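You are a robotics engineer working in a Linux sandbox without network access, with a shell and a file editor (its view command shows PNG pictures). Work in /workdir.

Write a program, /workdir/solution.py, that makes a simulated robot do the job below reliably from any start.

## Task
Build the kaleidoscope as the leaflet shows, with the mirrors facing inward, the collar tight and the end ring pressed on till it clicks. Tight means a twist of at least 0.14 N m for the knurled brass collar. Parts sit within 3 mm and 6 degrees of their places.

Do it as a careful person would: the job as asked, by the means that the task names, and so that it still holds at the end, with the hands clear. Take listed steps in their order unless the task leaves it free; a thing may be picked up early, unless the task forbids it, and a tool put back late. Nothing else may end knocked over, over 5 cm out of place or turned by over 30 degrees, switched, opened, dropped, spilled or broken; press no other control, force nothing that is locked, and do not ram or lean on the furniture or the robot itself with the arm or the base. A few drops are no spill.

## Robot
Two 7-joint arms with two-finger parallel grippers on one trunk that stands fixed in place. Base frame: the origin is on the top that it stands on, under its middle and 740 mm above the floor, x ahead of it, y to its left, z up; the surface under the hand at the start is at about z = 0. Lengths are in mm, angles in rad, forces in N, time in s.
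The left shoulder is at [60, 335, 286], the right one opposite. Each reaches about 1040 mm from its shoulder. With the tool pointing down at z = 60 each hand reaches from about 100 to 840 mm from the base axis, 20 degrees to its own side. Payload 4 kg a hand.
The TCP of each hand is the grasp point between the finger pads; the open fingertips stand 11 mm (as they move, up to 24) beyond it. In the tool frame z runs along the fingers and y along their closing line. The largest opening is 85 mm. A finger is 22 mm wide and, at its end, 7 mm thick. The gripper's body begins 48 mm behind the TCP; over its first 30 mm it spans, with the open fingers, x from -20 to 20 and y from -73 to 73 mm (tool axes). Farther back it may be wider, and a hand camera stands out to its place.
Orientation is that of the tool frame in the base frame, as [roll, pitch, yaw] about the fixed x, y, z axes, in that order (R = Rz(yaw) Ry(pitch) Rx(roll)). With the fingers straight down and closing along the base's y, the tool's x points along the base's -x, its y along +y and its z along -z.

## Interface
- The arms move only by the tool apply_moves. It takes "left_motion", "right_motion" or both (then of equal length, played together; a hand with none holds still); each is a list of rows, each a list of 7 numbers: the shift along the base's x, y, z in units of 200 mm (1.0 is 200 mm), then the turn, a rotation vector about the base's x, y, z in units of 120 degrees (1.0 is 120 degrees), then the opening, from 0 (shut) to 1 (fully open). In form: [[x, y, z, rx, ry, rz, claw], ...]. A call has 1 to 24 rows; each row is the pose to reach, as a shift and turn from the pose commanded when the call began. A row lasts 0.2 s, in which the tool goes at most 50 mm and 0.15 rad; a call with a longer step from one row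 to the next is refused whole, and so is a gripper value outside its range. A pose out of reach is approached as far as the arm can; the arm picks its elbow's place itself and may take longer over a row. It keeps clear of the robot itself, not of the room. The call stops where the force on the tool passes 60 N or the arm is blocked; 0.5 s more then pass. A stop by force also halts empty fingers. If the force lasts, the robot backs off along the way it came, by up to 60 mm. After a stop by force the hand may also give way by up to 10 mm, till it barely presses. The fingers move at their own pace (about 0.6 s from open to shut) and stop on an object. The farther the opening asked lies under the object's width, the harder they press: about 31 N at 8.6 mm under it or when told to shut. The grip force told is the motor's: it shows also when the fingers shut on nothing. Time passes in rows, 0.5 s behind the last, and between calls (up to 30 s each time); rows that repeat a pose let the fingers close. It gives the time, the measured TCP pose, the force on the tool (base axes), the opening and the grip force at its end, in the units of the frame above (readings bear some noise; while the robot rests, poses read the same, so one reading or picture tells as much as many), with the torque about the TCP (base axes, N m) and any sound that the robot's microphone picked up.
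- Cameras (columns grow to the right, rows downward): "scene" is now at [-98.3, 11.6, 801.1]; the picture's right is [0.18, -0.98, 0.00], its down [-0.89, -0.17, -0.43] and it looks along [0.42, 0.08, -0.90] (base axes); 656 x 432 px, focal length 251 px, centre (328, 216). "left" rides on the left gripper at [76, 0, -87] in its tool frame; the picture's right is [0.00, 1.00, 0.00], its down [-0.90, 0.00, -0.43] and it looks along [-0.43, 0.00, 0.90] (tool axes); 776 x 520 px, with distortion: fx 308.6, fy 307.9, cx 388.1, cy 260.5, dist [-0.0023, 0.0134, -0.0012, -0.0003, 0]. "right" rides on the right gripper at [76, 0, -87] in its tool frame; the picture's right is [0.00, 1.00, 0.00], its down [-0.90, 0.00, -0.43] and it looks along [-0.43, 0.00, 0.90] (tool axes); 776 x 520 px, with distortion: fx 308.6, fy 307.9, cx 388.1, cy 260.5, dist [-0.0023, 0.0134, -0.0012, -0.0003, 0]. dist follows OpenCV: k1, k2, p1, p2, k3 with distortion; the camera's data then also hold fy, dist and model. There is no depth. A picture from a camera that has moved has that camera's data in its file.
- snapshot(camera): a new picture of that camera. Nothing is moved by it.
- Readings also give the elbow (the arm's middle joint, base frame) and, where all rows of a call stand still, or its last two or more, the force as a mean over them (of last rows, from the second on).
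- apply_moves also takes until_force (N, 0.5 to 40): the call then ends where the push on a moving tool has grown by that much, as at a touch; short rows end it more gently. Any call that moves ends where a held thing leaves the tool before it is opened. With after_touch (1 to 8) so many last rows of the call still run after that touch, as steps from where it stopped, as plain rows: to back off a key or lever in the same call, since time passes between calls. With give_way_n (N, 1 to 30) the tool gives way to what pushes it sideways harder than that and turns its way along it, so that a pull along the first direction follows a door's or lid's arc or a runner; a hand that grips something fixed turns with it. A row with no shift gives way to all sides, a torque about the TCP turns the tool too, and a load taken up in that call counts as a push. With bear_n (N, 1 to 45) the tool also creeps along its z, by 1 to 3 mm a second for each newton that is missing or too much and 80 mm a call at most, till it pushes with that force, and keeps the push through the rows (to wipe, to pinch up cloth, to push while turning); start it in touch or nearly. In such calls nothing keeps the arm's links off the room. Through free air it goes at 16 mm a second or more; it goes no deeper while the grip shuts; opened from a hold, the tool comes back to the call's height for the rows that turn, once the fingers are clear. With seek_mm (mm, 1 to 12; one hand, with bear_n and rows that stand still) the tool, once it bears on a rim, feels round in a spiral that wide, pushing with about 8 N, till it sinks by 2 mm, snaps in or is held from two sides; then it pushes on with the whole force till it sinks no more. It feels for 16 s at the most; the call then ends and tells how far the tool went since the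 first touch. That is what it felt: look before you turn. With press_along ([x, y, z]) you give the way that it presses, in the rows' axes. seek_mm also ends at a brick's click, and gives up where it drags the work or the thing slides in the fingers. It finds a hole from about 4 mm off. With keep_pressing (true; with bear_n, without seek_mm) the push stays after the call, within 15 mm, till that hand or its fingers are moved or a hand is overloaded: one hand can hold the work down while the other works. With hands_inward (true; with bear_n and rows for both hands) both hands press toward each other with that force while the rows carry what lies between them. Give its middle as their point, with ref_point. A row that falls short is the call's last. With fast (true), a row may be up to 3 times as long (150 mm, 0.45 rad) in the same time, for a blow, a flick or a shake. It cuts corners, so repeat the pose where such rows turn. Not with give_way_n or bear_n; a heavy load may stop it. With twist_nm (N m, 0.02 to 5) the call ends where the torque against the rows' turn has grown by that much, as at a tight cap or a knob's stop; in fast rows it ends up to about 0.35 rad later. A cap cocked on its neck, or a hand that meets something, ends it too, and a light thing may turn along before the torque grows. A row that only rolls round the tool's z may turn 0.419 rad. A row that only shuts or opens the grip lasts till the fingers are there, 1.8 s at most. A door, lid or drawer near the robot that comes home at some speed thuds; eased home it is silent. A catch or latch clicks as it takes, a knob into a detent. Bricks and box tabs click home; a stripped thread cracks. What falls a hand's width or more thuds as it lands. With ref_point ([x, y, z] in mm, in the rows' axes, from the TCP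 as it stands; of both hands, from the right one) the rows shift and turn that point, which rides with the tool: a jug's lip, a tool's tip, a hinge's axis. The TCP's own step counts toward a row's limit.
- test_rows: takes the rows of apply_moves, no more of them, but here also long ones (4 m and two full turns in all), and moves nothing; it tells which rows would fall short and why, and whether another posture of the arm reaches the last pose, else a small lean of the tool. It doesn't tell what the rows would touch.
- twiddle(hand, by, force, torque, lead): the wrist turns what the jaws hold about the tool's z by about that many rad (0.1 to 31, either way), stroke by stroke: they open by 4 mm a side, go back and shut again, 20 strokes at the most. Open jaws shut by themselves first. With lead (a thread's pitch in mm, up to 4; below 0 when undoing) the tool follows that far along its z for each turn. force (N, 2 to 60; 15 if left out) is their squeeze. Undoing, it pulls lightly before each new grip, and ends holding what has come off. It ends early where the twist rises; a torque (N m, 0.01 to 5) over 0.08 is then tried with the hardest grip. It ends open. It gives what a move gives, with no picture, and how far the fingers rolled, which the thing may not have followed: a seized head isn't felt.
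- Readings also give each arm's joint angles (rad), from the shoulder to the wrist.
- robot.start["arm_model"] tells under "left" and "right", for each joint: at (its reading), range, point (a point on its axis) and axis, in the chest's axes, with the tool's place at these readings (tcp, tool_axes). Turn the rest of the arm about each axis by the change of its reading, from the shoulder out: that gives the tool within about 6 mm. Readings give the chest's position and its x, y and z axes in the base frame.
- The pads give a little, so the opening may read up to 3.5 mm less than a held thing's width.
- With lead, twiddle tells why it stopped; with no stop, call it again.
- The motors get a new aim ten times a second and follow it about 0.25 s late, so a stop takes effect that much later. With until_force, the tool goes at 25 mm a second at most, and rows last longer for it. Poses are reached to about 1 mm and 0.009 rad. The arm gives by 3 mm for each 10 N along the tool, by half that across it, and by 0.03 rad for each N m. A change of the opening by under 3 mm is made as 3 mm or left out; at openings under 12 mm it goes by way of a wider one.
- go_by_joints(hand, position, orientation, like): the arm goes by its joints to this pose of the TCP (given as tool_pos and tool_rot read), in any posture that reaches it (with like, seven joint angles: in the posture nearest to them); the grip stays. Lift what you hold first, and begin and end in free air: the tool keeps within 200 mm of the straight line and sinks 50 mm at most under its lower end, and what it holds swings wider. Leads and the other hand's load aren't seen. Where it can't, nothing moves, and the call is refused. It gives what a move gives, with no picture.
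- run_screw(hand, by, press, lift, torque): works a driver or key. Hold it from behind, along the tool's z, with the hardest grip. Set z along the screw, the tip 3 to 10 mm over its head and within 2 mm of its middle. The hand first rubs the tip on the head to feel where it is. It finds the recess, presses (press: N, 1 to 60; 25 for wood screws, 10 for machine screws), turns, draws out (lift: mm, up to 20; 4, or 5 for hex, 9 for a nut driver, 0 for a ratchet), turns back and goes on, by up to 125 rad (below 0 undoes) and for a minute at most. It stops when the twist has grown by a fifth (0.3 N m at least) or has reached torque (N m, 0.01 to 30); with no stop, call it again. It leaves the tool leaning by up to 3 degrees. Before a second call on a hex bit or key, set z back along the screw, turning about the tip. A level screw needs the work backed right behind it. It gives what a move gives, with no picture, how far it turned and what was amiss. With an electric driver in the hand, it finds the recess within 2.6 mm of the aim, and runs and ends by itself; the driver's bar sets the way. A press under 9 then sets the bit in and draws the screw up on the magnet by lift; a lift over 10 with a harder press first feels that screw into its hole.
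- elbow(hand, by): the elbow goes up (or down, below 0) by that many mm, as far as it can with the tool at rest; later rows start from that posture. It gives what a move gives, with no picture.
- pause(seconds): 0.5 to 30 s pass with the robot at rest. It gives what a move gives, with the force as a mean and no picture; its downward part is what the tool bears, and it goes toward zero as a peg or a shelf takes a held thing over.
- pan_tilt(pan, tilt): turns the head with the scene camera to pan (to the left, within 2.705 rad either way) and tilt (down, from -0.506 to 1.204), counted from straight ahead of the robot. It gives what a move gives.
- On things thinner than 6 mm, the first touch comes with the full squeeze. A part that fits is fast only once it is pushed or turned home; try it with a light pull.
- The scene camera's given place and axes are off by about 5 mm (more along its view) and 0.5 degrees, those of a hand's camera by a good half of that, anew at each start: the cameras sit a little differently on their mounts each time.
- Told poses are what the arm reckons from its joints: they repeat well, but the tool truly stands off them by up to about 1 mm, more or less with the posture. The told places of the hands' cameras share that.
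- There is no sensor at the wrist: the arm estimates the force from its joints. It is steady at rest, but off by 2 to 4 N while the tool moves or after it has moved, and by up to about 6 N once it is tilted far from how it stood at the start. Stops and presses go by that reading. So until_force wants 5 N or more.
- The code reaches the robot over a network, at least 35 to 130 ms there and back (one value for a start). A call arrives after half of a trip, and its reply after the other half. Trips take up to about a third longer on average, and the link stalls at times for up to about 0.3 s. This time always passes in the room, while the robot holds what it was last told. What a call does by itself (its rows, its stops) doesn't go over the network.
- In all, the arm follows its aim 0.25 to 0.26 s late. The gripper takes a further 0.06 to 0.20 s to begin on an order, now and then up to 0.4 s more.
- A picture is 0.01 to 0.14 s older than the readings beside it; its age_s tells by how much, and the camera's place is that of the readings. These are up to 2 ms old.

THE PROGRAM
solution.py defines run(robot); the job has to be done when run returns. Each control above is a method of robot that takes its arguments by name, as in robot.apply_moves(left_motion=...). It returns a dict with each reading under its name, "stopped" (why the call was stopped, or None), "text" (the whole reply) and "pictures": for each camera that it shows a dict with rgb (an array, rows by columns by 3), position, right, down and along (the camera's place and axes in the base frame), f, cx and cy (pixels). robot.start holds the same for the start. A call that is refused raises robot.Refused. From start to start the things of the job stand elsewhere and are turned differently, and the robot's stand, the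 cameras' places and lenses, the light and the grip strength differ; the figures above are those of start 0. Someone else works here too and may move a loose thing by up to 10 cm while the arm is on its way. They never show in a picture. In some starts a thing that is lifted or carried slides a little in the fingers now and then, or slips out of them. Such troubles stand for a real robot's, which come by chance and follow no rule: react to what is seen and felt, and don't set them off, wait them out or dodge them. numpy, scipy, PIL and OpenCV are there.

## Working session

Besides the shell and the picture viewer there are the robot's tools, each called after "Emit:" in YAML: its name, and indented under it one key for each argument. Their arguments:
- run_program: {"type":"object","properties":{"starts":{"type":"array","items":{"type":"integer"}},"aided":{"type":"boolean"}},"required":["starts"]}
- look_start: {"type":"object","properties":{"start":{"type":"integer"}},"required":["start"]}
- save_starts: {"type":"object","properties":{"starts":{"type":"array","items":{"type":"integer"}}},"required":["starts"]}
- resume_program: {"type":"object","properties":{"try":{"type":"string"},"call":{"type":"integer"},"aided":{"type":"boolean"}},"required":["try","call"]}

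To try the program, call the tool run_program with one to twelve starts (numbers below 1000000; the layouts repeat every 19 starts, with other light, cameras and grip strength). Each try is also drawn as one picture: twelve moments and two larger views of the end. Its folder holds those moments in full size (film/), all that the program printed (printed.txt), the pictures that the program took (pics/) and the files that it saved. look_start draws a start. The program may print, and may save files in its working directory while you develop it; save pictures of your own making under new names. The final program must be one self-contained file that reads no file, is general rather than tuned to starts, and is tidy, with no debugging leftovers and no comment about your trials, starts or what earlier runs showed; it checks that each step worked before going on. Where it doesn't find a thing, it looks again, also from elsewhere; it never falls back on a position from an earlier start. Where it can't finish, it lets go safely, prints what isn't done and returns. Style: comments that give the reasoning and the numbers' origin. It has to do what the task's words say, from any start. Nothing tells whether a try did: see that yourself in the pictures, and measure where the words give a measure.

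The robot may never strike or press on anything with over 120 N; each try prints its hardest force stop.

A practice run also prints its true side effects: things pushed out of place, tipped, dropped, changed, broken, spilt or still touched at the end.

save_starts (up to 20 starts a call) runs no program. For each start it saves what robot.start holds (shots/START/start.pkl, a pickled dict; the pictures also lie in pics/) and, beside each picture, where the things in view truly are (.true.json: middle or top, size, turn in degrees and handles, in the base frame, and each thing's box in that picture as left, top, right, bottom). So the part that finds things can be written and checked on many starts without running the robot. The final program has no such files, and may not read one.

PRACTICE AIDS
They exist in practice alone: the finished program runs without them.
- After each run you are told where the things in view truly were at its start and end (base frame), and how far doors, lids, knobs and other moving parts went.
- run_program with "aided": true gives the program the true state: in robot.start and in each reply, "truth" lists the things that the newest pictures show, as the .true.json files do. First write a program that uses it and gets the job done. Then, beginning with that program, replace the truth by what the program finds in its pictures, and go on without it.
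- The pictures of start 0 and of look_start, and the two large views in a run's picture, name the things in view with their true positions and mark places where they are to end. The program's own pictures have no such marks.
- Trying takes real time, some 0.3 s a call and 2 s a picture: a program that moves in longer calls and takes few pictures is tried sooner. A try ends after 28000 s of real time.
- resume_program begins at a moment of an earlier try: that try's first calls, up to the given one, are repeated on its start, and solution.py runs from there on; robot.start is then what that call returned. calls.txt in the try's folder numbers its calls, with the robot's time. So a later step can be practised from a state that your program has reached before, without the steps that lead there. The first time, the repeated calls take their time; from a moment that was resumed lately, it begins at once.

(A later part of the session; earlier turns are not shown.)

```bash
cd /workdir && ls src dev && wc -l src/*.py && cat dev/build.sh && ls runs | tail -30
```

```text
dev:
boards.json
build.sh
cover.py
dbg.py
entry.py
fake.py
fake_moved.py
lib0.py
lib1.py
lib2.py
load.py
mont.py
plot.py
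prof.py
sub.py
summ.py
t_board.py
t_dish.py
t_dish2.py
t_end.py
t_foot.py
t_held.py
t_m.py
t_plan.py
t_probe.py
t_rim.py
t_seat.py
t_spot.py
t_v.py
vis.py
x_drop.py
x_dropbarrel.py
x_dropround.py

src:
00_head.py
05_parts.py
10_view.py
20_board.py
22_fit.py
24_spot.py
30_arm.py
40_space.py
60_job.py
95_dev.py
   63 src/00_head.py
   66 src/05_parts.py
   64 src/10_view.py
   47 src/20_board.py
   98 src/22_fit.py
  161 src/24_spot.py
  296 src/30_arm.py
  197 src/40_space.py
  555 src/60_job.py
  111 src/95_dev.py
 1658 total
#!/bin/sh
# build.sh [final | STATE.pkl [extra.py]]
cd /workdir
if [ "$1" = final ]; then cat src/[0-8]*.py > solution.py; else cat src/[0-9]*.py > solution.py
  if [ -n "$1" ] && [ "$1" != - ]; then python3 -c "import sys;print('RESUME =',open(sys.argv[1],'rb').read())" $1 >> solution.py; fi
  if [ -n "$2" ]; then cat $2 >> solution.py; fi
fi
python3 -m py_compile solution.py && wc -l solution.py; rm -rf __pycache__
034_start4
034_start5
034_start6
034_start7
034_start8
034_start9
035_start56
035_start57
035_start58
035_start59
035_start60
035_start61
035_start62
035_start63
035_start64
035_start65
035_start66
035_start67
036_start68
036_start69
036_start70
036_start71
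036_start72
036_start73
036_start74
036_start75
036_start76
036_start77
036_start78
036_start85
```

```bash
cd /workdir && cat src/00_head.py src/05_parts.py src/10_view.py
```

```text
"""Builds the kaleidoscope as its leaflet shows.

The order is: three mirror strips into the barrel's slots, blue backs outward; the brass collar, screwed tight;
the clear pane; the chip dish; the frosted pane; the red end ring, pressed on till it clicks.

The scene camera finds the board that holds the kit. A slot leaves its strip about 0.4 mm of play, far less than
the cameras' told places are off, so a hand's camera is first calibrated on the barrel's top. Each part is then
looked for just before it is taken, set down by feel, and looked at again in its place.

Lengths are in mm, forces in N and angles in degrees, unless rad is said. A tool pose is (place, azimuth, tilt).
The board's frame has its origin on the table under the barrel's axis, x toward the leaflet, y toward the rack.
"""
from itertools import product
from typing import NamedTuple

import cv2
import numpy as np
from scipy.ndimage import gaussian_filter1d
from scipy.optimize import least_squares
from scipy.spatial.transform import Rotation

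# Sizes measured on the kit, in the board's frame.
BOARD_TOP = 20.0
BOARD_X, BOARD_Y = (-60.0, 130.0), (-280.0, 280.0)
RIM_Z, RIM_R = 142.0, 21.35  # the top of the barrel's brass neck
SLOT_RADIUS, SLOT_AIM = 11.3, 11.6  # from the barrel's axis to a seated strip, and to the middle of a slot's mouth
MIRROR_LENGTH, MIRROR_HALF = 122.0, 14.0  # a strip is 122 by 28 by 3
MIRROR_TOP, MIRROR_SEATED = 142.0, 154.0  # the height of its top in the rack and in the barrel
RACK_X, RACK_YS, RACK_TOP = -25.0, (105.0, 170.0, 235.0), 50.0
POST_RADIUS = 13.0  # of the posts that the panes lie on
PITCH = 1.5  # of the collar's thread

# The robot.
CAMERA = np.array([76.0, 0.0, -87.0])  # a hand camera's told place in its tool's axes
SHOULDER = 56.0  # the radius round an arm's foot that the robot keeps its hands out of

# Choices.
TIGHT = 0.3  # N m: twice the 0.14 asked, since the twist is only estimated from the arm's joints
MIRROR_GRIP = 30.0  # how far the fingertips reach down over a strip: most of a pad, so it can slide and still hold
HOVER = 45.0  # a round part is looked at from, and lifted to, this much higher: over its 30 mm tall neighbours
SLIDE = 10.0  # room that is kept under a carried part in case it slides down in the fingers

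UP = np.array([0.0, 0.0, 1.0])


def unit(degrees):
    """The level unit vector at this azimuth."""
    a = np.radians(degrees)
    return np.stack([np.cos(a), np.sin(a), 0 * a], -1)


def turn(degrees):
    """The rotation about the vertical by this angle."""
    c, s = np.cos(np.radians(degrees)), np.sin(np.radians(degrees))
    return np.array([[c, -s, 0], [s, c, 0], [0, 0, 1.0]])


def wrap(degrees):
    return (degrees + 180) % 360 - 180


def azimuth(v):
    return np.degrees(np.arctan2(v[1], v[0]))


# ---------------------------------------------------------------------------------------------- The round parts

class Edge(NamedTuple):
    """A circular edge of a round thing."""
    radius: float
    height: float  # over the thing's bottom
    arc: str = "all"  # or only the "near" or "far" half, where it is the thing's silhouette
    sense: tuple = None  # weights of red, green and blue that rise outward across it; None: any change of colour
    bore: float = None  # for the end of a bore, its other end's height: it shows only through that end


class Part(NamedTuple):
    """A round part of the kit. Sizes are measured on the parts; places are in the board's frame."""
    name: str
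    width: float
    height: float
    home: tuple  # where the board presents it: the first place to look
    marks: tuple  # rings (from radius, to radius, shade) that tell it from above; a repeated one counts double
    edges: tuple  # its outline on the board
    pinch: float  # height at which the pads hold it
    depth: float  # how far the fingertips' lowest corner reaches below that
    landing: float  # height of its bottom over the table when it, or a fingertip, meets the barrel's stack
    seat: float  # the same when it is fully home
    seated: tuple  # its outline there


BRASS, GREEN = (1, 0.6, -0.6), (-1, 1.5, -0.5)
LIGHTER, DARKER = (0.6, 0.6, 0.6), (-0.6, -0.6, -0.6)
RIM = (Edge(RIM_R, 0, "all", BRASS),)
# The dish is as dark as the mat, so there only its glass floor, seen through its bore, shows where it is.
WINDOW = (Edge(18.8, 14.2, "near", DARKER, 2.3), Edge(18.8, 2.3, "far", DARKER, 14.2))

COLLAR = Part(
    "collar", width=56, height=30, home=(80, 170, 20),
    marks=((0, 11, "dark"), (19, 25, "brass"), (19, 25, "brass")),
    edges=(Edge(16.8, 22.5, "all", BRASS), Edge(28.1, 0.9, "near", (-1, -0.3, 1.3))),
    pinch=16, depth=10, landing=139.5, seat=135.0,
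    seated=(Edge(16.8, 22.5, "all", (1, 0, -1)),))
CLEAR = Part(
    "clear pane", width=44, height=3, home=(-20, -115, 38),
    marks=((15, 21, "glass"), (15, 21, "glass"), (26, 31, "not glass")),
    edges=(Edge(22, 2.9, "far", (0, -1, 0)), Edge(22, 0.4, "near", (0, -1, 0))),
    pinch=1.5, depth=4.0, landing=167.5, seat=157.3,
    seated=(Edge(22.2, 2.2, "all", (0.5, -1, -0.5)), Edge(17, 0, "all", (1, 0, -1))))
DISH = Part(
    "chip dish", width=50.5, height=16.4, home=(-20, -210, 20),
    marks=((0, 12, "chips"), (20, 24, "dark"), (20, 24, "grey")),
    edges=WINDOW,
    pinch=11, depth=4.5, landing=160.5, seat=160.5,
    seated=WINDOW + (Edge(25.2, 16.4, "far", LIGHTER),))
FROSTED = Part(
    "frosted pane", width=44, height=4, home=(70, -115, 38),
    marks=((0, 19, "white"), (0, 19, "white"), (27, 32, "not white")),
    edges=(Edge(22.1, 3.2, "far", DARKER), Edge(22.1, 0.1, "near", DARKER)),
    pinch=2, depth=4.0, landing=179.0, seat=175.0,
    seated=(Edge(21.7, 4.1, "all", DARKER),))
RING = Part(
    "end ring", width=57, height=23.4, home=(70, -210, 20),
    marks=((0, 10, "not red"), (20, 27, "red"), (20, 27, "red")),
    edges=(Edge(28.7, 23.3, "far", (-1.5, 1.5, 0)), Edge(28.8, 0, "near", (-1.5, 1.5, 0)),
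           Edge(17.9, 23.3, "all", (1.5, -0.7, 0))),
    pinch=16, depth=9, landing=161.3, seat=160.0,
    seated=(Edge(18, 23.4, "near", DARKER), Edge(18, 20.7, "far", DARKER), Edge(28.6, 23.4, "far", (-1, 2, 0))))
ROUND_PARTS = (COLLAR, CLEAR, DISH, FROSTED, RING)  # in the leaflet's order


# ------------------------------------------------------------------------------------------------------- Seeing

class View:
    """A picture with its camera. `mount` corrects the told camera pose (shift, turn; camera axes)."""

    def __init__(self, picture, mount=np.zeros(6)):
        self.rgb = picture["rgb"].astype(np.float32)
        # The told axes are rounded, so take the nearest true rotation.
        u, _, vt = np.linalg.svd(np.array([picture[k] for k in ("right", "down", "along")], float).T)
        self.told = np.array(picture["position"], float), u @ vt
        self.focal = np.array([picture["f"], picture.get("fy", picture["f"])], float)
        self.centre = np.array([picture["cx"], picture["cy"]], float)
        self.dist = np.array(picture.get("dist", [0] * 5), float)
        self.remount(mount)

    def remount(self, mount):
        place, axes = self.told
        self.place = place + axes @ mount[:3]
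        self.axes = axes @ Rotation.from_rotvec(mount[3:]).as_matrix()
        return self

    def rays(self, points):
        """Directions to these points in the camera's axes; they do not depend on a later remount."""
        return (points - self.place) @ self.axes

    def on_level(self, rays, z):
        """Where these rays meet the height z."""
        d = rays @ self.axes.T
        return self.place + d * ((z - self.place[2]) / d[..., 2:])

    def pixels(self, points):
        """OpenCV's lens model. The limits of 3 lie outside the picture and keep far-off points from folding back."""
        d = self.rays(np.asarray(points, float))
        depth = np.maximum(d[..., 2], 1e-3)
        x, y = np.clip(d[..., 0] / depth, -3, 3), np.clip(d[..., 1] / depth, -3, 3)
        k1, k2, p1, p2, k3 = self.dist
        r = x * x + y * y
        gain = np.polyval([k3, k2, k1, 1], np.minimum(r, 3))
        x, y = x * gain + 2 * p1 * x * y + p2 * (r + 2 * x * x), y * gain + p1 * (r + 2 * y * y) + 2 * p2 * x * y
        return np.stack([x, y], -1) * self.focal + self.centre

    def shows(self, points):
        uv = self.pixels(points)
        return ((uv >= 2) & (uv <= np.array(self.rgb.shape[1::-1]) - 3)).all(-1)

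    def colours(self, points):
        """The colours at a 2-D array of base-frame points."""
        uv = self.pixels(points).astype(np.float32)
        return np.maximum(cv2.remap(self.rgb, uv[..., 0], uv[..., 1], cv2.INTER_CUBIC,
                                    borderMode=cv2.BORDER_REPLICATE), 0)


def logs(colours):
    """Log colours: light and colour cast become offsets. The 8 keeps the grain of dark pixels small."""
    return np.log(colours + 8)


def level_grid(centre, yaw, xs, ys, z):
    """Points [i, j] at xs[i], ys[j] in axes turned by yaw about `centre`, at height z."""
    return (np.array([centre[0], centre[1], z])
            + xs[:, None, None] * unit(yaw) + ys[None, :, None] * unit(yaw + 90))
```

```bash
cd /workdir && cat src/20_board.py src/22_fit.py src/24_spot.py
```

```text
def board_outline():
    """Points along the board's edge with their outward normals, in the board's frame."""
    (x0, x1), (y0, y1) = BOARD_X, BOARD_Y
    sides = [((x, y, BOARD_TOP), (n, 0, 0)) for x, n in ((x0, -1), (x1, 1)) for y in np.arange(y0 + 10, y1, 10)]
    ends = [((x, y, BOARD_TOP), (0, n, 0)) for y, n in ((y0, -1), (y1, 1)) for x in np.arange(x0 + 10, x1, 10)]
    return np.array(sides + ends, float).transpose(1, 0, 2)


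def warmth(colours):
    """High on the bright yellow wood, low on the dark grey mat."""
    return logs(colours) @ np.array([1.5, 0.0, -1.0], np.float32)


def find_board(view):
    """Barrel place, board yaw and a score (0..2) from a picture of the whole table.

    Every place and yaw is scored by the mat-to-wood step along the board's outline, plus the red of
    a barrel standing at that place, which also tells the board's two ends apart.
    """
    cell = 5.0
    span = np.arange(-1100, 1101, cell)  # all that the arms can reach
    flat = level_grid((0, 0), 0, span, span, BOARD_TOP)
    wood = np.where(view.shows(flat), warmth(view.colours(flat)), np.nan).astype(np.float32)
    red = 0
    for z in (65, 85, 105, 125):  # the red stretch between the socket and the brass neck
        axis = flat + (z - BOARD_TOP) * UP
        red = red + np.clip(logs(view.colours(axis)) @ [1, -1.5, 0.5] - 0.2, 0, 0.5) * view.shows(axis) / 2
    red = cv2.GaussianBlur(red.astype(np.float32), (0, 0), 2)
    cells = np.argwhere(red > 0.3)
    if not len(cells):
        return None, None, 0.0
    cells = cells[np.argsort(-red[tuple(cells.T)])[:1500]]
    points, normals = board_outline()[:, ::2, :2]
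    pad = 70  # cells: more than the board's farthest corner
    wood = np.pad(wood, pad, constant_values=np.nan)
    best = (None, None, 0.0)
    for yaw in np.arange(0, 360, 2.0):
        inner, outer = (np.round((points + d * normals) @ turn(yaw)[:2, :2].T / cell).astype(int) + pad
                        + cells[:, None] for d in (-9, 9))
        step = wood[outer[..., 0], outer[..., 1]] - wood[inner[..., 0], inner[..., 1]]
        score = np.clip(np.nan_to_num(step) / 0.5, -0.5, 1).mean(1) * 1.5 + red[tuple(cells.T)] * 0.5
        k = np.argmax(score)
        if score[k] > best[2]:
            best = (span[cells[k]], yaw, score[k])
    return best


def outline(edges, view, bottom):
    """For each edge of a thing standing at `bottom`: (points, outward normals, the edge)."""
    normals, arcs = unit(np.arange(0, 360, 5.0)), []
    for edge in edges:
        points = bottom + edge.height * UP + edge.radius * normals
        sight = view.place - points
        facing = (normals * sight).sum(1) / np.linalg.norm(sight, axis=1)
        keep = {"all": facing < 2, "near": facing > 0.03, "far": facing < 0.02}[edge.arc]
        if edge.bore:
            passing = points - bottom + sight * (edge.bore - edge.height) / sight[:, 2:]
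            # However flat the view, a sixth of the circle has to be found.
            off = np.linalg.norm(passing[:, :2], axis=1)
            keep &= off < max(edge.radius, np.percentile(off, 17))
        if keep.sum() > 2:
            arcs.append((points[keep], normals[keep], edge))
    return arcs


def contrast(change, sense):
    """A change of colour as one number (see Edge.sense)."""
    return np.linalg.norm(change, axis=-1) if sense is None else change @ np.array(sense, np.float32)


def find_edges(view, points, normals, span, sense):
    """For each point, how far along its normal (within span) the sharpest colour step lies, and its slope."""
    t = np.arange(-span - 0.5, span + 0.501, 0.1)
    profile = view.colours(points[:, None] + normals[:, None] * t[:, None])
    slope = contrast(gaussian_filter1d(profile, 3, axis=1, order=1, mode="nearest") * 10, sense)
    k, i = np.argmax(slope[:, 5:-5], 1) + 5, np.arange(len(points))
    a, b, c = slope[i, k - 1], slope[i, k], slope[i, k + 1]
    peak = (b >= a) & (b >= c) & view.shows(points)
    return t[k] + 0.1 * np.clip(0.5 * (a - c) / np.minimum(a - 2 * b + c, -1e-6), -1, 1), b * peak


def best_shift(view, arcs, shifts):
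    """(score, shift) at which the arcs lie best on colour steps. No single strong step counts for much."""
    scores = []
    for points, normals, edge in arcs:
        at = points[::2] + shifts[:, None]
        step = contrast(view.colours(at + 0.7 * normals[::2]) - view.colours(at - 0.7 * normals[::2]), edge.sense)
        scores.append(step / (np.abs(step) + 20))
    total = np.hstack(scores).mean(1)
    return total.max(), shifts[np.argmax(total)]


def robust_solve(design, values, weight, scale=0.2):
    """Least squares that lets go of outliers step by step; returns the solution and the residuals."""
    w = weight
    for s in (2, 1, 0.5, 0.3, scale, scale):
        x = np.linalg.lstsq(design * w[:, None], values * w, rcond=None)[0]
        residual = values - design @ x
        w = weight / np.sqrt(1 + (residual / s) ** 4)
    return x, residual


class Sighting(NamedTuple):
    bottom: np.ndarray  # middle of the thing's bottom
    quality: float  # share of its outline that was found where it belongs
    growth: float  # how much larger its radii look than they are
    rays: np.ndarray  # camera rays to the outline points found
    circles: np.ndarray  # radius and height of the edge that each of them lies on


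def fit_round(view, edges, guess, search=3.0):
    """Finds an upright round thing at a known height, within `search` mm of the guess."""
    bottom = np.array(guess, float)
    grid = np.arange(-search, search + 0.1, 0.5 if search < 12 else 1.0)
    arcs = outline(edges, view, bottom)
    bottom += best_shift(view, arcs, level_grid((0, 0), 0, grid, grid, 0).reshape(-1, 3))[1]
    for span in (1.2, 0.9):
        arcs = outline(edges, view, bottom)
        points, normals = (np.vstack([arc[k] for arc in arcs]) for k in (0, 1))
        offset, slope = np.hstack([find_edges(view, p, n, span, edge.sense) for p, n, edge in arcs])
        # A slope under 3 grey levels a mm is grain; from 13 on it counts in full.
        weight = np.clip(slope / 10 - 0.3, 0, 1)
        x, residual = robust_solve(np.c_[normals[:, :2], np.ones(len(points))], offset, weight)
        bottom[:2] += x[:2]
    good = (np.abs(residual) < 0.35) & (weight > 0.2)  # 0.35 mm: most of a pixel at working distance
    circles = np.array([edge[:2] for p, _, edge in arcs for _ in p])
    return Sighting(bottom, good.mean(), x[2], view.rays(points + normals * offset[:, None])[good], circles[good])


def calibrate(views, sightings, bottom):
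    """The camera's true mount, the thing's place and the fit's spread, from views of one round thing.

    The told mount is off by some 3 mm and 5 mrad, which is also the pull that holds the fit to it.
    """
    def misfit(x):
        errors = []
        for view, seen in zip(views, sightings):
            points = view.remount(x[:6]).on_level(seen.rays, bottom[2] + seen.circles[:, 1:])
            errors.append(np.linalg.norm(points[:, :2] - x[6:8], axis=1) - seen.circles[:, 0] - x[8])
        return np.concatenate(errors + [x[:3] / 3, x[3:6] / 0.005])

    x = least_squares(misfit, [0] * 6 + [*bottom[:2], 0], x_scale=[1] * 3 + [0.01] * 3 + [1] * 3).x
    return x[:6], np.array([*x[6:8], bottom[2]]), np.std(misfit(x)[:-6])


def ramp(x, low, high):
    """0 at `low`, 1 at `high`, level beyond them."""
    return np.clip((x - low) / (high - low), 0, 1)


def mat_colour(view, space):
    """The colour of the board's grey mat in this picture: the reference for light and colour cast."""
    points = level_grid(space.origin, space.yaw, np.arange(-50, 121, 10.0), np.arange(-270, 271, 10.0), BOARD_TOP)
    colours = view.colours(points)[view.shows(points)]
    return np.median(colours if len(colours) > 30 else view.rgb.reshape(-1, 3), 0)


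def shades(colours, mat):
    """How much (0..1) each colour is of each shade that the parts have.

    Colours are log ratios to the mat's. Each ramp runs from where the other things end to where that shade begins.
    """
    r, g, b = np.moveaxis(logs(colours * (mat.mean() / mat)) - logs(mat.mean()), -1, 0)
    light, vivid = (r + g + b) / 3, np.max([r, g, b], 0) - np.min([r, g, b], 0)
    named = {
        "brass": ramp((r + g) / 2 - b, 0.5, 0.85) * ramp(r - g, 0.7, 0.5),
        "red": ramp(r - np.maximum(g, b), 0.4, 0.7),
        "white": ramp(light, 0.45, 0.75) * ramp(vivid, 0.32, 0.2),
        "glass": ramp(g - r, 0.01, 0.07) * ramp(g - b, 0.0, 0.04) * ramp(light, -0.2, 0.1),
        "blue": ramp(b - r, 0.2, 0.45),
        "dark": ramp(light, -0.1, -0.4),
        "grey": ramp(vivid, 0.4, 0.2),
        "chips": ramp(vivid, 0.3, 0.6) * ramp(light, -0.2, 0.2),
    }
    return {**named, **{"not " + name: 1 - value for name, value in named.items()}}


def spot(view, part, space):
    """Finds a round part anywhere in this picture by its colours, then by its outline; None if it is not there.

    A part lies on its post, on the board or on the table in front of the leaflet; each has its height.
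    """
    cell = 2.0
    xs, ys = np.arange(-200, 181, cell), np.arange(-420, 421, cell)
    x, y = np.meshgrid(xs, ys, indexing="ij")
    on_board = (BOARD_X[0] < x) & (x < BOARD_X[1]) & (BOARD_Y[0] < y) & (y < BOARD_Y[1])
    levels = [(BOARD_TOP, on_board), (0.0, ~on_board & (x < 150))]
    if part.home[2] > BOARD_TOP:
        levels.append((part.home[2], np.hypot(x - part.home[0], y - part.home[1]) < POST_RADIUS))
    mat = mat_colour(view, space)
    radius = np.hypot(*np.meshgrid(*[np.arange(-32, 33, cell)] * 2))
    found = []
    for z, allowed in levels:
        grid = level_grid(space.origin, space.yaw, xs, ys, z + 0.85 * part.height)
        shade, shown, score = shades(view.colours(grid), mat), view.shows(grid), 1
        for inner, outer, name in part.marks:
            ring = ((inner <= radius) & (radius <= outer)).astype(np.float32)
            share = cv2.filter2D((shade[name] * shown).astype(np.float32), -1, ring / ring.sum())
            score = score * np.maximum(share, 0)
        score = cv2.GaussianBlur(score, (0, 0), 1) ** (1 / len(part.marks)) * allowed
        for _ in range(3):
            best = np.unravel_index(np.argmax(score), score.shape)
            if score[best] < 0.4:
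                break
            seen = fit_round(view, part.edges, [*grid[best][:2], z], search=6)
            found.append((seen.quality - 0.3 * abs(seen.growth), seen))
            score[np.hypot(x - x[best], y - y[best]) < 25] = 0
    # About half of the outline must be there, at the right size.
    rank, seen = max(found, key=lambda f: f[0], default=(0, None))
    return seen if rank > 0.48 else None


def slot_direction(views, rim):
    """Azimuth (modulo 120) from the barrel's axis to a slot: dark slots in front of grey back walls."""
    along = np.arange(-12, 12.1, 1.5)[:, None]

    def walls(az, distance):
        normals = np.repeat(unit(az + np.array([0, 120, 240])), len(along), 0)
        return rim + distance * normals + np.tile(along, (3, 1)) * np.cross(UP, normals), normals

    def step(az):
        """The rise in brightness from within the slots to their back walls, 13.1 mm from the axis."""
        return sum(np.diff(logs(view.colours(np.stack([walls(az, d)[0] for d in (11.5, 14.7)]))), axis=0).mean()
                   for view in views)

    az = max(np.arange(0, 120, 2.0), key=step)
    for span in (1.2, 0.8):
        points, normals = walls(az, SLOT_RADIUS + 1.8)
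        offset, slope = np.hstack([find_edges(view, points, normals, span, LIGHTER) for view in views])
        design = np.tile(np.c_[np.tile(along, (3, 1)), np.repeat(np.eye(3), len(along), 0)], (len(views), 1))
        x, _ = robust_solve(design, offset, np.clip(slope / np.percentile(slope, 70), 0, 1))
        az -= np.degrees(x[0])
    return az


def line_end(view, corner, along, across, reach):
    """The end of a strip's green glass edge that runs `along` to about `corner`, or None.

    It is sought in the plane of `along` and `across`, within `reach` (mm) each way.
    """
    cell = 0.5
    steps, sides = np.arange(-reach[0] - 20, reach[0] + 10.1, cell), np.arange(-reach[1] - 3, reach[1] + 3.1, cell)
    grid = corner + steps[:, None, None] * along + sides[:, None] * across
    green = cv2.blur(contrast(view.colours(grid), GREEN), (3, 3)) * view.shows(grid)
    # The line is greener than 3 mm to either side, over the 20 mm before its end. Over the 10 mm after the end
    # nothing within 2 mm may be so: else the line's blurred fringe would seem to end where the background changes.
    ridge = np.cumsum(np.clip(green[:, 6:-6] - np.maximum(green[:, :-12], green[:, 12:]), 0, 20), 0)
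    score = (ridge[40:-20] - ridge[:-60]) / 40 - cv2.dilate((ridge[60:] - ridge[40:-20]) / 20, np.ones((1, 9)))
    i, j = np.unravel_index(np.argmax(score), score.shape)
    if score[i, j] < 5:
        return None
    end, back = grid[i + 40, j + 6], np.arange(2, 18.0)
    # The line's middle lies between its two sides, half the strip's thickness away; then its end is refined.
    for span in (1.2, 0.7):
        line = end - back[:, None] * along
        left, right = (find_edges(view, line + s * 1.4 * across, np.tile(s * across, (len(line), 1)), span, None)[0]
                       for s in (1, -1))
        end = end + across * robust_solve(np.c_[back ** 0, back], (left - right) / 2, np.ones(len(line)))[0][0]
    for span, sense in ((2.0, np.negative(GREEN)), (0.9, None)):
        tip = end + np.linspace(-0.6, 0.6, 5)[:, None] * across
        end = end + along * np.mean(find_edges(view, tip, np.tile(along, (5, 1)), span, sense)[0])
    return end


def find_strip(view, guess, az, reach):
    """Middle of the top of an upright strip that runs along az, away from the camera; or None.

    Only its far end is used: at the near end the green top runs on into the green side.
    """
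    end = line_end(view, guess + MIRROR_HALF * unit(az), unit(az), unit(az + 90), reach)
    return None if end is None else end - MIRROR_HALF * unit(az)


def shows_blue(view, top, az, mat):
    """Whether the face that this view shows of an upright strip is its blue back."""
    face = top + np.linspace(-8, 8, 5)[:, None, None] * unit(az) - np.linspace(20, 70, 8)[:, None] * UP
    return shades(view.colours(face), mat)["blue"].mean() > 0.5


def strip_in_hand(view, place, tool, top, tilt):
    """The middle of the held strip's foot (tool axes) and the tilt that sets it upright, or None.

    `top` (tool axes) and `tilt` tell how it was gripped.
    The camera sees the strip edge-on, as a line from its far upper corner to its near lower corner.
    The upper one tells how far it has slid down, the lower one then how it hangs.
    """
    hang = tool_axes(0, tilt).T @ tool_axes(0)
    tool, top = tool @ hang, top @ hang
    x, y, z = tool.T
    upper = line_end(view, place + tool @ top - MIRROR_HALF * x, -x, y, (MIRROR_GRIP - 2, 1.5))
    if upper is None:
        return None
    eye, sight = (view.place - place) @ tool, (upper - view.place) @ tool
    top = np.array([top[0], 0, eye[2] + sight[2] * (top[0] - MIRROR_HALF - eye[0]) / sight[0]])
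    lower = line_end(view, place + tool @ (top + [MIRROR_HALF, 0, MIRROR_LENGTH]), x, y, (25, 3))
    if lower is None:
        return None
    # The corner lies on its line of sight, as far from the top's middle as the strip's size says.
    sight = (lower - view.place) @ tool / np.linalg.norm(lower - view.place)
    out = (top - eye) @ sight
    out += np.sqrt(out ** 2 - np.sum((top - eye) ** 2) + MIRROR_LENGTH ** 2 + MIRROR_HALF ** 2)
    corner = eye + sight * out
    lean = np.arctan2(corner[0] - top[0], corner[2] - top[2]) - np.arctan2(MIRROR_HALF, MIRROR_LENGTH)
    return hang @ (corner - MIRROR_HALF * np.array([np.cos(lean), 0, -np.sin(lean)])), tilt + np.degrees(lean)
```

```bash
cd /workdir && cat src/30_arm.py src/40_space.py
```

```text
# ----------------------------------------------------------------------------------------------------- The arms

class Trouble(Exception):
    """The job cannot go on; the text says why."""


class NoWay(Trouble):
    """A pose cannot be reached through free air; the arm is at rest and touches nothing."""


class Miss(Trouble):
    """One attempt at a part failed and the hand is empty; the step may start over."""


class Slip(Miss):
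    """The thing has left the fingers on the way."""


def tool_axes(az, tilt=0.0):
    """Tool pointing down, its camera looking along azimuth `az`; `tilt` leans the wrist to the camera's side."""
    c, s = np.cos(np.radians(tilt)), np.sin(np.radians(tilt))
    return turn(az) @ np.array([[-c, 0, s], [0, 1, 0], [-s, 0, -c]])


def viewpoint(target, az, tilt, ahead, left, below):
    """The tool pose from which the camera has `target` so far ahead (along az), to its left and below it."""
    camera = target - ahead * unit(az) - left * unit(az + 90) + below * UP
    return camera - tool_axes(az, tilt) @ CAMERA, az, tilt


def moved(pose, shift):
    return pose[0] + shift, pose[1], pose[2]


def fingertip(opening):
    """How far the fingertips stand beyond the TCP: the pads swing on 57 mm links (11 mm open, 24 shut)."""
    return np.sqrt(57.1 ** 2 - (opening / 2 - 5) ** 2) - 32.5


def hand_balls(opening):
    """Balls (x, y, z, radius; tool axes) that cover fingers, knuckles, body, wrist and cameras, as measured."""
    tip, half = fingertip(opening), opening / 2
    side = [(x, half + 4, tip - back, 5) for x in (-7, 7) for back in (5, 17, 29)]
    side += [(0, half + 14, tip - 45, 14), (0, half / 2 + 32, -42, 16), (0, 45 + half / 5, -62, 20)]
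    side += [(55, 30, -162, 22)]
    middle = [(0, 0, -82, 38), (0, 0, -120, 42), (52, 0, -120, 22), (80, 0, -100, 24), (55, 0, -165, 24)]
    middle += [(0, 0, z, 45) for z in (-170, -215, -260, -310)]
    return np.array(side + [(x, -y, z, r) for x, y, z, r in side] + middle, float)


class Arm:
    """One arm: its readings, its reach, and moves given as absolute poses."""

    def __init__(self, rig, name):
        self.rig, self.name = rig, name
        self.mount = None  # the camera's correction, once it is calibrated
        self.load = np.zeros((0, 4))  # balls that cover what is in the fingers, in tool axes
        self.held_width = None
        self.opening = min(85.0, self.width)  # as commanded with the next move
        self.random = np.random.default_rng(0)
        model = rig.robot.start["arm_model"][name]
        chest = np.array(rig.reply["chest position"], float)
        joints = chest + np.array(model["point"]) @ np.array(rig.reply["chest axes"])
        tcp = chest + np.array(model["tcp"]) @ np.array(rig.reply["chest axes"])
        self.shoulder = np.array([*joints[0, :2], joints[1, 2]])
        self.upper, self.fore, self.hand = np.linalg.norm(np.diff([*joints[1::2], tcp], axis=0), axis=1)
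        # The elbow's limit sets how near the wrist can come to the shoulder.
        self.nearest = np.sqrt(self.upper ** 2 + self.fore ** 2
                               + 2 * self.upper * self.fore * np.cos(model["range"][3][1]))
        self.wrist_limit, self.roll_limit = (np.degrees(model["range"][j][1]) for j in (5, 6))
        # The arms are mirror images, so their joints count opposite ways.
        self.foot_sign = np.sign(model["axis"][0][2])
        self.roll_sign = np.sign(np.dot(model["axis"][6], np.cross(*self.axes[:, :2].T)))

    def read(self, what):
        return np.array(self.rig.reply[f"{self.name}_{what}"], float)

    @property
    def place(self):
        return self.read("tool_pos")

    @property
    def axes(self):
        return Rotation.from_euler("xyz", self.read("tool_rot")).as_matrix()

    @property
    def width(self):
        return float(self.read("grip_width"))

    @property
    def az(self):
        return azimuth(self.axes[:, 1]) - 90

    @property
    def tilt(self):
        return np.degrees(np.arcsin(np.clip(-self.axes[2, 0], -1, 1)))

    @property
    def pose(self):
        return self.place, self.az, self.tilt

    def girth(self, place):
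        """How far from the foot's axis the robot keeps a hand at `place`: more along the shoulder's hinge."""
        off = np.radians(azimuth(place - self.shoulder)) - self.foot_sign * self.read("joint angles")[0]
        return SHOULDER + 10 * np.sin(off) ** 2

    def wrist(self, place, az, tilt):
        """Where the wrist's axes meet at this pose."""
        return place - self.hand * tool_axes(az, tilt)[:, 2]

    def heading(self, place, az, tilt):
        """The azimuth from the arm's foot to its wrist."""
        return azimuth(self.wrist(place, az, tilt) - self.shoulder)

    def roll(self, place, az, tilt):
        """The last joint's angle with the elbow upright: 0 when the camera looks back at the arm's foot."""
        return wrap(az - self.heading(place, az, tilt) - 180)

    def elbow_circle(self, wrist):
        """Middle of the circle on which the elbow can lie, and its upward and sideways radii."""
        line = wrist - self.shoulder
        d = np.linalg.norm(line)
        out = (self.upper ** 2 - self.fore ** 2 + d * d) / (2 * d)
        up = UP - line * line[2] / d ** 2
        up *= np.sqrt(max(self.upper ** 2 - out ** 2, 1)) / np.linalg.norm(up)
        return self.shoulder + line * out / d, up, np.cross(line / d, up)

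    @property
    def swivel(self):
        """How far the elbow now leans from upright (rad); ordinary moves about keep this angle."""
        middle, up, side = self.elbow_circle(self.wrist(*self.pose))
        elbow = self.read("elbow") - middle
        return np.arctan2(elbow @ side, elbow @ up)

    def reach(self, place, az, tilt):
        """The margin to the joints' limits at this pose, scaled to count like a gap in mm."""
        wrist = self.wrist(place, az, tilt)
        line = wrist - self.shoulder
        d = np.linalg.norm(line)
        middle, up, _ = self.elbow_circle(wrist)
        forearm = wrist - middle - up
        bend = np.degrees(np.arccos(forearm @ tool_axes(az, tilt)[:, 2] / np.linalg.norm(forearm)))
        # A wrist right over the foot is singular, so it stays 100 mm away from the foot's axis.
        return min(2.5 * (d - self.nearest), 1.5 * (self.upper + self.fore - 3 - d), np.linalg.norm(line[:2]) - 100,
                   2 * (self.wrist_limit - bend))

    def balls(self, pose, opening, swivel):
        """Balls that cover the hand, and balls that cover the forearm and upper arm, at this pose."""
        place, az, tilt = pose
        hand = np.vstack([hand_balls(opening), self.load])
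        hand[:, :3] = place + hand[:, :3] @ tool_axes(az, tilt).T
        wrist = self.wrist(*pose)
        middle, up, side = self.elbow_circle(wrist)
        elbow = middle + up * np.cos(swivel) + side * np.sin(swivel)
        share = np.linspace(0, 1, 7)[1:, None]
        links = np.vstack([wrist + share * (elbow - wrist), elbow + share * (self.shoulder - elbow)])
        return hand, np.c_[links, np.full(len(links), 50.0)]  # the links are under 100 mm thick

    def rows(self, steps, **options):
        """One call; each step is (shift in mm, turn in rad) from the pose now commanded."""
        motion = [[*map(float, np.divide(shift, 200)), *map(float, np.divide(spin, np.radians(120))),
                   min(1.0, self.opening / 85)] for shift, spin in steps]
        reply = self.rig.call("apply_moves", **{f"{self.name}_motion": motion}, **options)
        # Fingers that were told to shut close fully once the part is gone; the thinnest part reads 2.6 mm.
        if len(self.load) and (self.width < 1.2 or abs(self.width - self.held_width) > 4):
            self.let_go(self.held_width + 10)
            raise Slip("it slipped out of the fingers")
        return reply

    def shift(self, shift, stride=30.0, **options):
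        """A straight move at `stride` mm a row."""
        n = int(np.clip(np.ceil(np.linalg.norm(shift) / stride), 1, 24))
        return self.rows([(np.multiply(shift, i / n), np.zeros(3)) for i in range(1, n + 1)], **options)

    def feel(self, shift, stride=1.0, force=5.0):
        """Moves till the push has grown by `force`; tells whether it touched.

        The stop comes 0.25 s late, so the stride (mm a row) sets how much harder it pushes: 4 N for each mm.
        The force reading is up to 4 N off on the move, so 5 N is the lightest touch that can be trusted.
        """
        return self.shift(shift, stride, until_force=force)["stopped"] is not None

    def grip(self, opening):
        self.opening = opening
        self.rows([(np.zeros(3), np.zeros(3))])

    def hold(self, load):
        """From here on, every move checks that the thing is still in the fingers."""
        self.load, self.held_width = load, self.width

    def let_go(self, opening):
        self.load = self.load[:0]
        self.grip(opening)

    def path(self, stops, density=1):
        """Poses through these stops, `density` to a row, never rolling through the last joint's limit."""
        poses = [self.pose]
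        joints = np.degrees(self.read("joint angles"))
        # With the wrist bent the other way, the last joint reads half a turn off.
        true_roll = -self.roll_sign * joints[6] if joints[5] > 0 else self.roll(*self.pose)
        roll = true_roll + wrap(self.roll(*self.pose) - true_roll)
        for place, az, tilt in stops:
            place0, az0, tilt0 = poses[-1]
            swing = wrap(self.heading(place, az, tilt) - self.heading(*poses[-1]))
            spin = self.roll(place, az, tilt) - roll + swing
            roll = self.roll(place, az, tilt)
            # A row may hold 50 mm and 0.15 rad; 42 mm and 7.5 degrees leave room for the landing error.
            rows = max(np.linalg.norm(place - place0) / 42, np.hypot(spin, tilt - tilt0) / 7.5)
            n = density * int(np.ceil(rows - 0.02))
            poses += [(place0 + (place - place0) * i / n, az0 + spin * i / n, tilt0 + (tilt - tilt0) * i / n)
                      for i in range(1, n + 1)]
        return poses[1:]

    def arc(self, swing, radius, z):
        """Stops, 30 degrees apart at most, that swing the hand round the arm's foot at this radius and height."""
        place, az, tilt = self.pose
        heading = azimuth(place - self.shoulder)
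        return [(np.array([*(self.shoulder + radius * unit(heading + s))[:2], z]), az + s, tilt)
                for s in np.linspace(0, swing, int(abs(swing) // 30) + 2)]

    def follow(self, poses):
        """Moves through these poses in free air."""
        for first in range(0, len(poses), 22):
            place, axes = self.place, self.axes
            steps = [(p - place, Rotation.from_matrix(tool_axes(az, tilt) @ axes.T).as_rotvec())
                     for p, az, tilt in poses[first:first + 22]]
            # A tool that has been forced to lean sideways also has to straighten, which takes a row more.
            if np.linalg.norm(steps[0][1]) > 0.145:
                steps.insert(0, np.divide(steps[0], 2))
            stopped = self.rows(steps)["stopped"]
            if stopped:
                raise Trouble(stopped)

    def go(self, *stops):
        self.follow(self.path(stops))

    def where(self, point):
        """Base-frame place of a point given in tool axes."""
        return self.place + self.axes @ point

    # A move lands up to 0.5 mm and 4 mrad off at random on each axis that it moves, and the readings show
    # by how much. So fine positioning approaches the goal anew until one landing is good enough.

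    def level(self, az, tilt, tolerance=0.005):
        """Turns the tool to this azimuth and tilt, within `tolerance` (rad) about each axis."""
        done, goals = np.zeros(3), []
        for _ in range(10):
            error = Rotation.from_matrix(tool_axes(az, tilt) @ self.axes.T).as_rotvec()
            wrong = np.abs(error) >= tolerance
            if not wrong.any():
                return
            goals.append(done + error)
            spin = (np.mean(goals, 0) - done) * wrong
            spin *= min(1, 0.1 / max(np.linalg.norm(spin), 1e-9))
            detour = self.random.choice([-1, 1], 3) * self.random.uniform(0.012, 0.025, 3) * wrong
            done += spin
            self.rows([(np.zeros(3), s) for s in (spin + detour, spin, spin)])

    def settle(self, point, goal, tolerance):
        """Brings `point` (tool axes) to `goal`, within `tolerance` along the azimuth, across it and in height."""
        done, goals = np.zeros(3), []
        for _ in range(25):
            error = goal - self.where(point)
            if (np.abs(error @ turn(self.az)) < tolerance).all():
                return
            goals.append(done + error)
            shift = np.mean(goals, 0) - done
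            detour = self.random.choice([-1, 1], 3) * self.random.uniform(1.2, 2.0, 3)
            detour[2] = abs(detour[2])
            if abs(error[2]) < tolerance[2]:
                shift[2] = detour[2] = 0
            done += shift
            self.rows([(s, np.zeros(3)) for s in (shift + detour, shift, shift)])

    def look(self):
        """A new picture from this hand's camera."""
        picture = self.rig.call("snapshot", camera=self.name)["pictures"][self.name]
        return View(picture) if self.mount is None else View(picture, self.mount)


class Rig:
    """The robot with its latest readings."""

    def __init__(self, robot):
        self.robot, self.reply = robot, robot.start
        self.arms = [Arm(self, name) for name in ("left", "right")]

    def call(self, control, **arguments):
        reply = getattr(self.robot, control)(**arguments)
        self.reply = {**self.reply, **reply}
        return reply

    def other(self, arm):
        return self.arms[arm is self.arms[0]]


# --------------------------------------------------------------------------------------------------- Free space

def gap_to_posts(balls, posts):
    """Smallest gap between balls (x, y, z, radius) and upright cylinders (x, y, radius, top) on the table."""
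    posts = np.array(posts, float)
    out = np.linalg.norm(balls[:, None, :2] - posts[:, :2], axis=2) - posts[:, 2]
    over = balls[:, 2:3] - posts[:, 3]
    outside, inside = np.hypot(np.maximum(out, 0), np.maximum(over, 0)), np.minimum(np.maximum(out, over), 0)
    return np.min(outside + inside - balls[:, 3:])


def gap_between(balls, others):
    return np.min(np.linalg.norm(balls[:, None, :3] - others[:, :3], axis=2) - balls[:, 3:] - others[:, 3])


class Space:
    """What stands where, and moves that keep clear of it. The robot itself does not know the room."""

    ENOUGH = 25.0  # a gap beyond this is no better: it covers the errors of the ball model

    def __init__(self, rig, origin, yaw):
        self.rig = rig
        self.origin, self.yaw = np.array([*origin[:2], 0.0]), yaw
        # Things on the board as upright cylinders that cover them: x, y, radius, top.
        self.posts = {"socket": (0, 0, 50, 50), "barrel": (0, 0, 29, RIM_Z)}
        for y in RACK_YS:
            self.posts["rack", y] = (RACK_X, y, 25, RACK_TOP)
            self.posts["mirror", y] = (RACK_X, y, MIRROR_HALF, MIRROR_TOP)
        for part in ROUND_PARTS:
            self.note(part, self.to_base(*part.home))
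            if part.home[2] > BOARD_TOP:
                self.posts["post", part.name] = (*part.home[:2], POST_RADIUS, part.home[2])
        # The head's pole leans back from the base origin to the scene camera.
        head = np.array(rig.robot.start["pictures"]["scene"]["position"], float)
        pole = np.linspace(0, 1, 20)[:, None] * [-100, 0, head[2]]
        self.pole = np.c_[pole, np.where(pole[:, 2] < 100, 50, 30)]

    def to_base(self, x, y, z):
        return self.origin + turn(self.yaw) @ [x, y, z]

    def to_board(self, point):
        return (point - self.origin) @ turn(self.yaw)

    def note(self, part, bottom):
        """Records where a round part lies."""
        self.posts[part.name] = (*self.to_board(bottom)[:2], part.width / 2, bottom[2] + part.height)

    def gaps(self, arm, pose, opening, swivel=0.0, at=(), alone=False):
        """Gaps to each kind of obstacle, the other arm last. `at` names the things the fingers are to work on."""
        hand, links = arm.balls(pose, opening, swivel)
        both = np.vstack([hand, links])
        other = self.rig.other(arm)
        local = np.c_[self.to_board(both[:, :3]), both[:, 3]]
        x, y, z, r = local.T
        # The robot keeps its hands off its shoulders as if they were open and rounder, with a margin of its own.
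        bulk = np.vstack([hand_balls(85), [0, 0, -88, 60]])
        bulk[:, :3] = pose[0] + bulk[:, :3] @ tool_axes(*pose[1:]).T
        return np.array([
            arm.reach(*pose),
            gap_to_posts(local, [post for name, post in self.posts.items() if name not in at]),
            # A part may lie where it has not been seen, so all but the fingers stay 30 mm over the board.
            np.min((z - r)[r > 5 * bool(at)]) - (BOARD_TOP + 10),
            # The leaflet leans back by 30 degrees, 265 mm high, from just behind the board.
            np.min(np.maximum((BOARD_X[1] + 20 - x) * 0.866 + z * 0.5, z - 265) - r),
            # The table stands in a corner; the wall behind the leaflet has shelves from 655 mm up.
            np.min(np.min([495 - x, y + 845, np.hypot(np.maximum(275 - x, 0), np.maximum(655 - z, 0))], 0) - r),
            gap_between(both, self.pole),
            3 * gap_to_posts(bulk, [(*a.shoulder[:2], radius, a.shoulder[2] + 50) for a, radius in
                                    ((arm, SHOULDER + 2), (other, SHOULDER + 1 if alone else other.girth(pose[0])))]),
            gap_between(both, np.vstack(other.balls(other.pose, other.opening, other.swivel))[:-1]),
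        ])

    def strain(self, arm, poses, opening, at=(), alone=False):
        """How awkward these poses are: 0 with ample room all round, infinite where one is impossible.

        With `alone` the other arm is taken to have left.
        """
        rolls = np.array([arm.roll(*pose) for pose in poses])
        spare = arm.roll_limit - np.abs(rolls).max()  # degrees, counted like a gap
        if min(spare, *(arm.reach(*pose) for pose in poses)) < 2:
            return np.inf
        gaps = np.min([self.gaps(arm, pose, opening, 0.0, at, alone) for pose in poses], 0)
        # The other arm can be sent away, so it never costs more than a gap of 5 mm would.
        gaps = np.array([spare, *gaps[:-1], self.ENOUGH if alone else max(gaps[-1], 5)])
        if gaps.min() < 2:
            return np.inf
        # Of equally roomy poses the best takes the least turning of wrist and foot. The foot counts double:
        # the robot turns it only in part, and lets the elbow fall to one side instead.
        turning = abs(rolls[0] - arm.roll(*arm.pose)) + 2 * abs(wrap(arm.heading(*poses[0]) - arm.heading(*arm.pose)))
        return np.sum(np.maximum(self.ENOUGH - gaps, 0) ** 2) / 10 + 0.05 * turning

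    @staticmethod
    def routes(arm, goal):
        """Lists of stops to the goal, the simplest first: straight, over an arch, round the foot, then at random."""
        (p0, az0, tilt0), (p1, az1, tilt1) = arm.pose, goal

        def by_way_of(a, b):
            """The hand turns between the two points, at the first or at the second."""
            yield [(a, az0, tilt0), (b, az1, tilt1), goal]
            yield [(a, az0, tilt0), (a, az1, tilt1), (b, az1, tilt1), goal]
            yield [(a, az0, tilt0), (b, az0, tilt0), (b, az1, tilt1), goal]

        yield [goal]
        # At 240 mm an empty hand clears the finished barrel; at 305 mm a hanging strip clears the seated ones.
        heights = sorted({max(p0[2], p1[2], z) for z in (0, 240, 305)})
        for shares, z in product(((0, 1), (0.35, 1), (0, 0.65), (0.35, 0.65)), heights):
            yield from by_way_of(*(np.array([*(p0 + share * (p1 - p0))[:2], z]) for share in shares))
        arc = arm.arc(wrap(azimuth(p1 - arm.shoulder) - azimuth(p0 - arm.shoulder)), 280, max(p0[2], p1[2], 240))
        yield arc + [goal]
        yield arc + [(arc[-1][0], az1, tilt1), goal]
        for _ in range(200):
            yield from by_way_of(*(np.array([*arm.random.normal(p[:2], 60), arm.random.uniform(p[2], max(p[2], 305))])
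                                   for p in (p0, p1)))

    def plan(self, arm, goal):
        """(smallest gap, poses) of a good way to the goal. A gap that is as small at an end does not count."""
        swivel = arm.swivel
        ends = np.minimum(*(self.gaps(arm, pose, arm.opening, swivel) for pose in (arm.pose, goal)))
        best_gap, best = -np.inf, None
        for tried, stops in enumerate(self.routes(arm, goal)):
            least = self.ENOUGH
            for pose in arm.path(stops, 2):
                gaps = self.gaps(arm, pose, arm.opening, swivel)
                least = gaps.min(initial=least, where=gaps < ends - 2)
                if least < best_gap + 2:
                    break
            else:
                best_gap, best = least, stops
            # The longer the search, the less room will do.
            if best_gap > self.ENOUGH - 5 - tried / 50:
                break
        return best_gap, arm.path(best)

    def travel(self, arm, goal, onward=()):
        """Takes the hand to `goal` through free air. `onward` are poses that it will go to from there."""
        self.make_way(arm, [goal, *onward])
        for _ in range(4):
            # Goals are chosen for an upright elbow, so a leaning one is set up where the room allows it.
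            if abs(arm.swivel) > 0.4 and self.gaps(arm, arm.pose, arm.opening)[3:5].min() > 10:
                self.rig.call("elbow", hand=arm.name, by=400)
            gap, poses = self.plan(arm, goal)
            if gap < 8 and self.make_way(arm, poses + list(onward)):
                gap, poses = self.plan(arm, goal)
            if gap > 2:
                arm.follow(poses)
                if np.linalg.norm(arm.place - goal[0]) < 6 and abs(wrap(arm.az - goal[1])) < 3:
                    return
            # The robot's own limits are only modelled here; from higher up there are other ways.
            arm.shift(np.clip(310 - arm.place[2], 0, 40) * UP)
        raise NoWay(f"the {arm.name} hand finds no free way")

    def stand_aside(self, arm):
        """Parks an arm whose foot is next to the barrel: hand to one side, the shoulder's slim side to the barrel."""
        facing = azimuth(self.origin - arm.shoulder)
        side = np.sign(wrap(azimuth(arm.shoulder) - facing))
        place = arm.shoulder * [1, 1, 0] + 280 * unit(facing + 85 * side) + np.clip(arm.place[2], 290, 340) * UP
        self.travel(arm, (place, facing + 85 * side + 180, 0))
        # The upper arm stands nearly upright here, so the foot can turn without the hand.
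        foot, twist = arm.foot_sign * np.radians([facing + 15 * side, -70 * side])
        self.rig.call("go_by_joints", hand=arm.name, position=arm.place.tolist(),
                      orientation=arm.read("tool_rot").tolist(), like=[foot, -0.2, twist, 1.75, 0.0, 1.57, 0.0])

    def make_way(self, worker, poses, wanted=12.0):
        """Swings the other arm aside if it is nearer than `wanted` to the worker at these poses; tells if it did.

        It stays at its height: raising a resting arm can bring its forearm against the shelves.
        """
        arm = self.rig.other(worker)
        needed = np.vstack([np.vstack(worker.balls(pose, worker.opening, 0.0)) for pose in poses])
        swivel = arm.swivel

        def gaps(pose):
            # The lower half of the upper arm stays where it is, whichever way the arm swings.
            balls = np.vstack(arm.balls(pose, arm.opening, swivel))[:-3]
            return np.array([gap_between(ball[None], needed) for ball in balls])

        def crowding(pose):
            return np.sum(np.maximum(80 - gaps(pose), 0) ** 2) / 100

        if gaps(arm.pose).min() > wanted:
            return False
        swings = list(product(range(-105, 106, 15), (250, 330, 410)))
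        arcs = [arm.arc(swing, radius, arm.place[2]) for swing, radius in swings]
        costs = [crowding(arc[-1]) + 0.5 * abs(swing) for arc, (swing, _) in zip(arcs, swings)]
        now = crowding(arm.pose)
        for cost, arc in sorted(zip(costs, arcs), key=lambda pair: pair[0]):
            # A swing has to ease the crowding by a fifth to be worth it.
            if cost > 0.8 * now:
                break
            path = arm.path(arc)
            room = np.array([self.gaps(arm, pose, arm.opening, swivel) for pose in [arm.pose] + path])
            if (room.min(0) > np.minimum(room[0] - 2, 15)).all():
                arm.follow(path)
                return True
        return False
```

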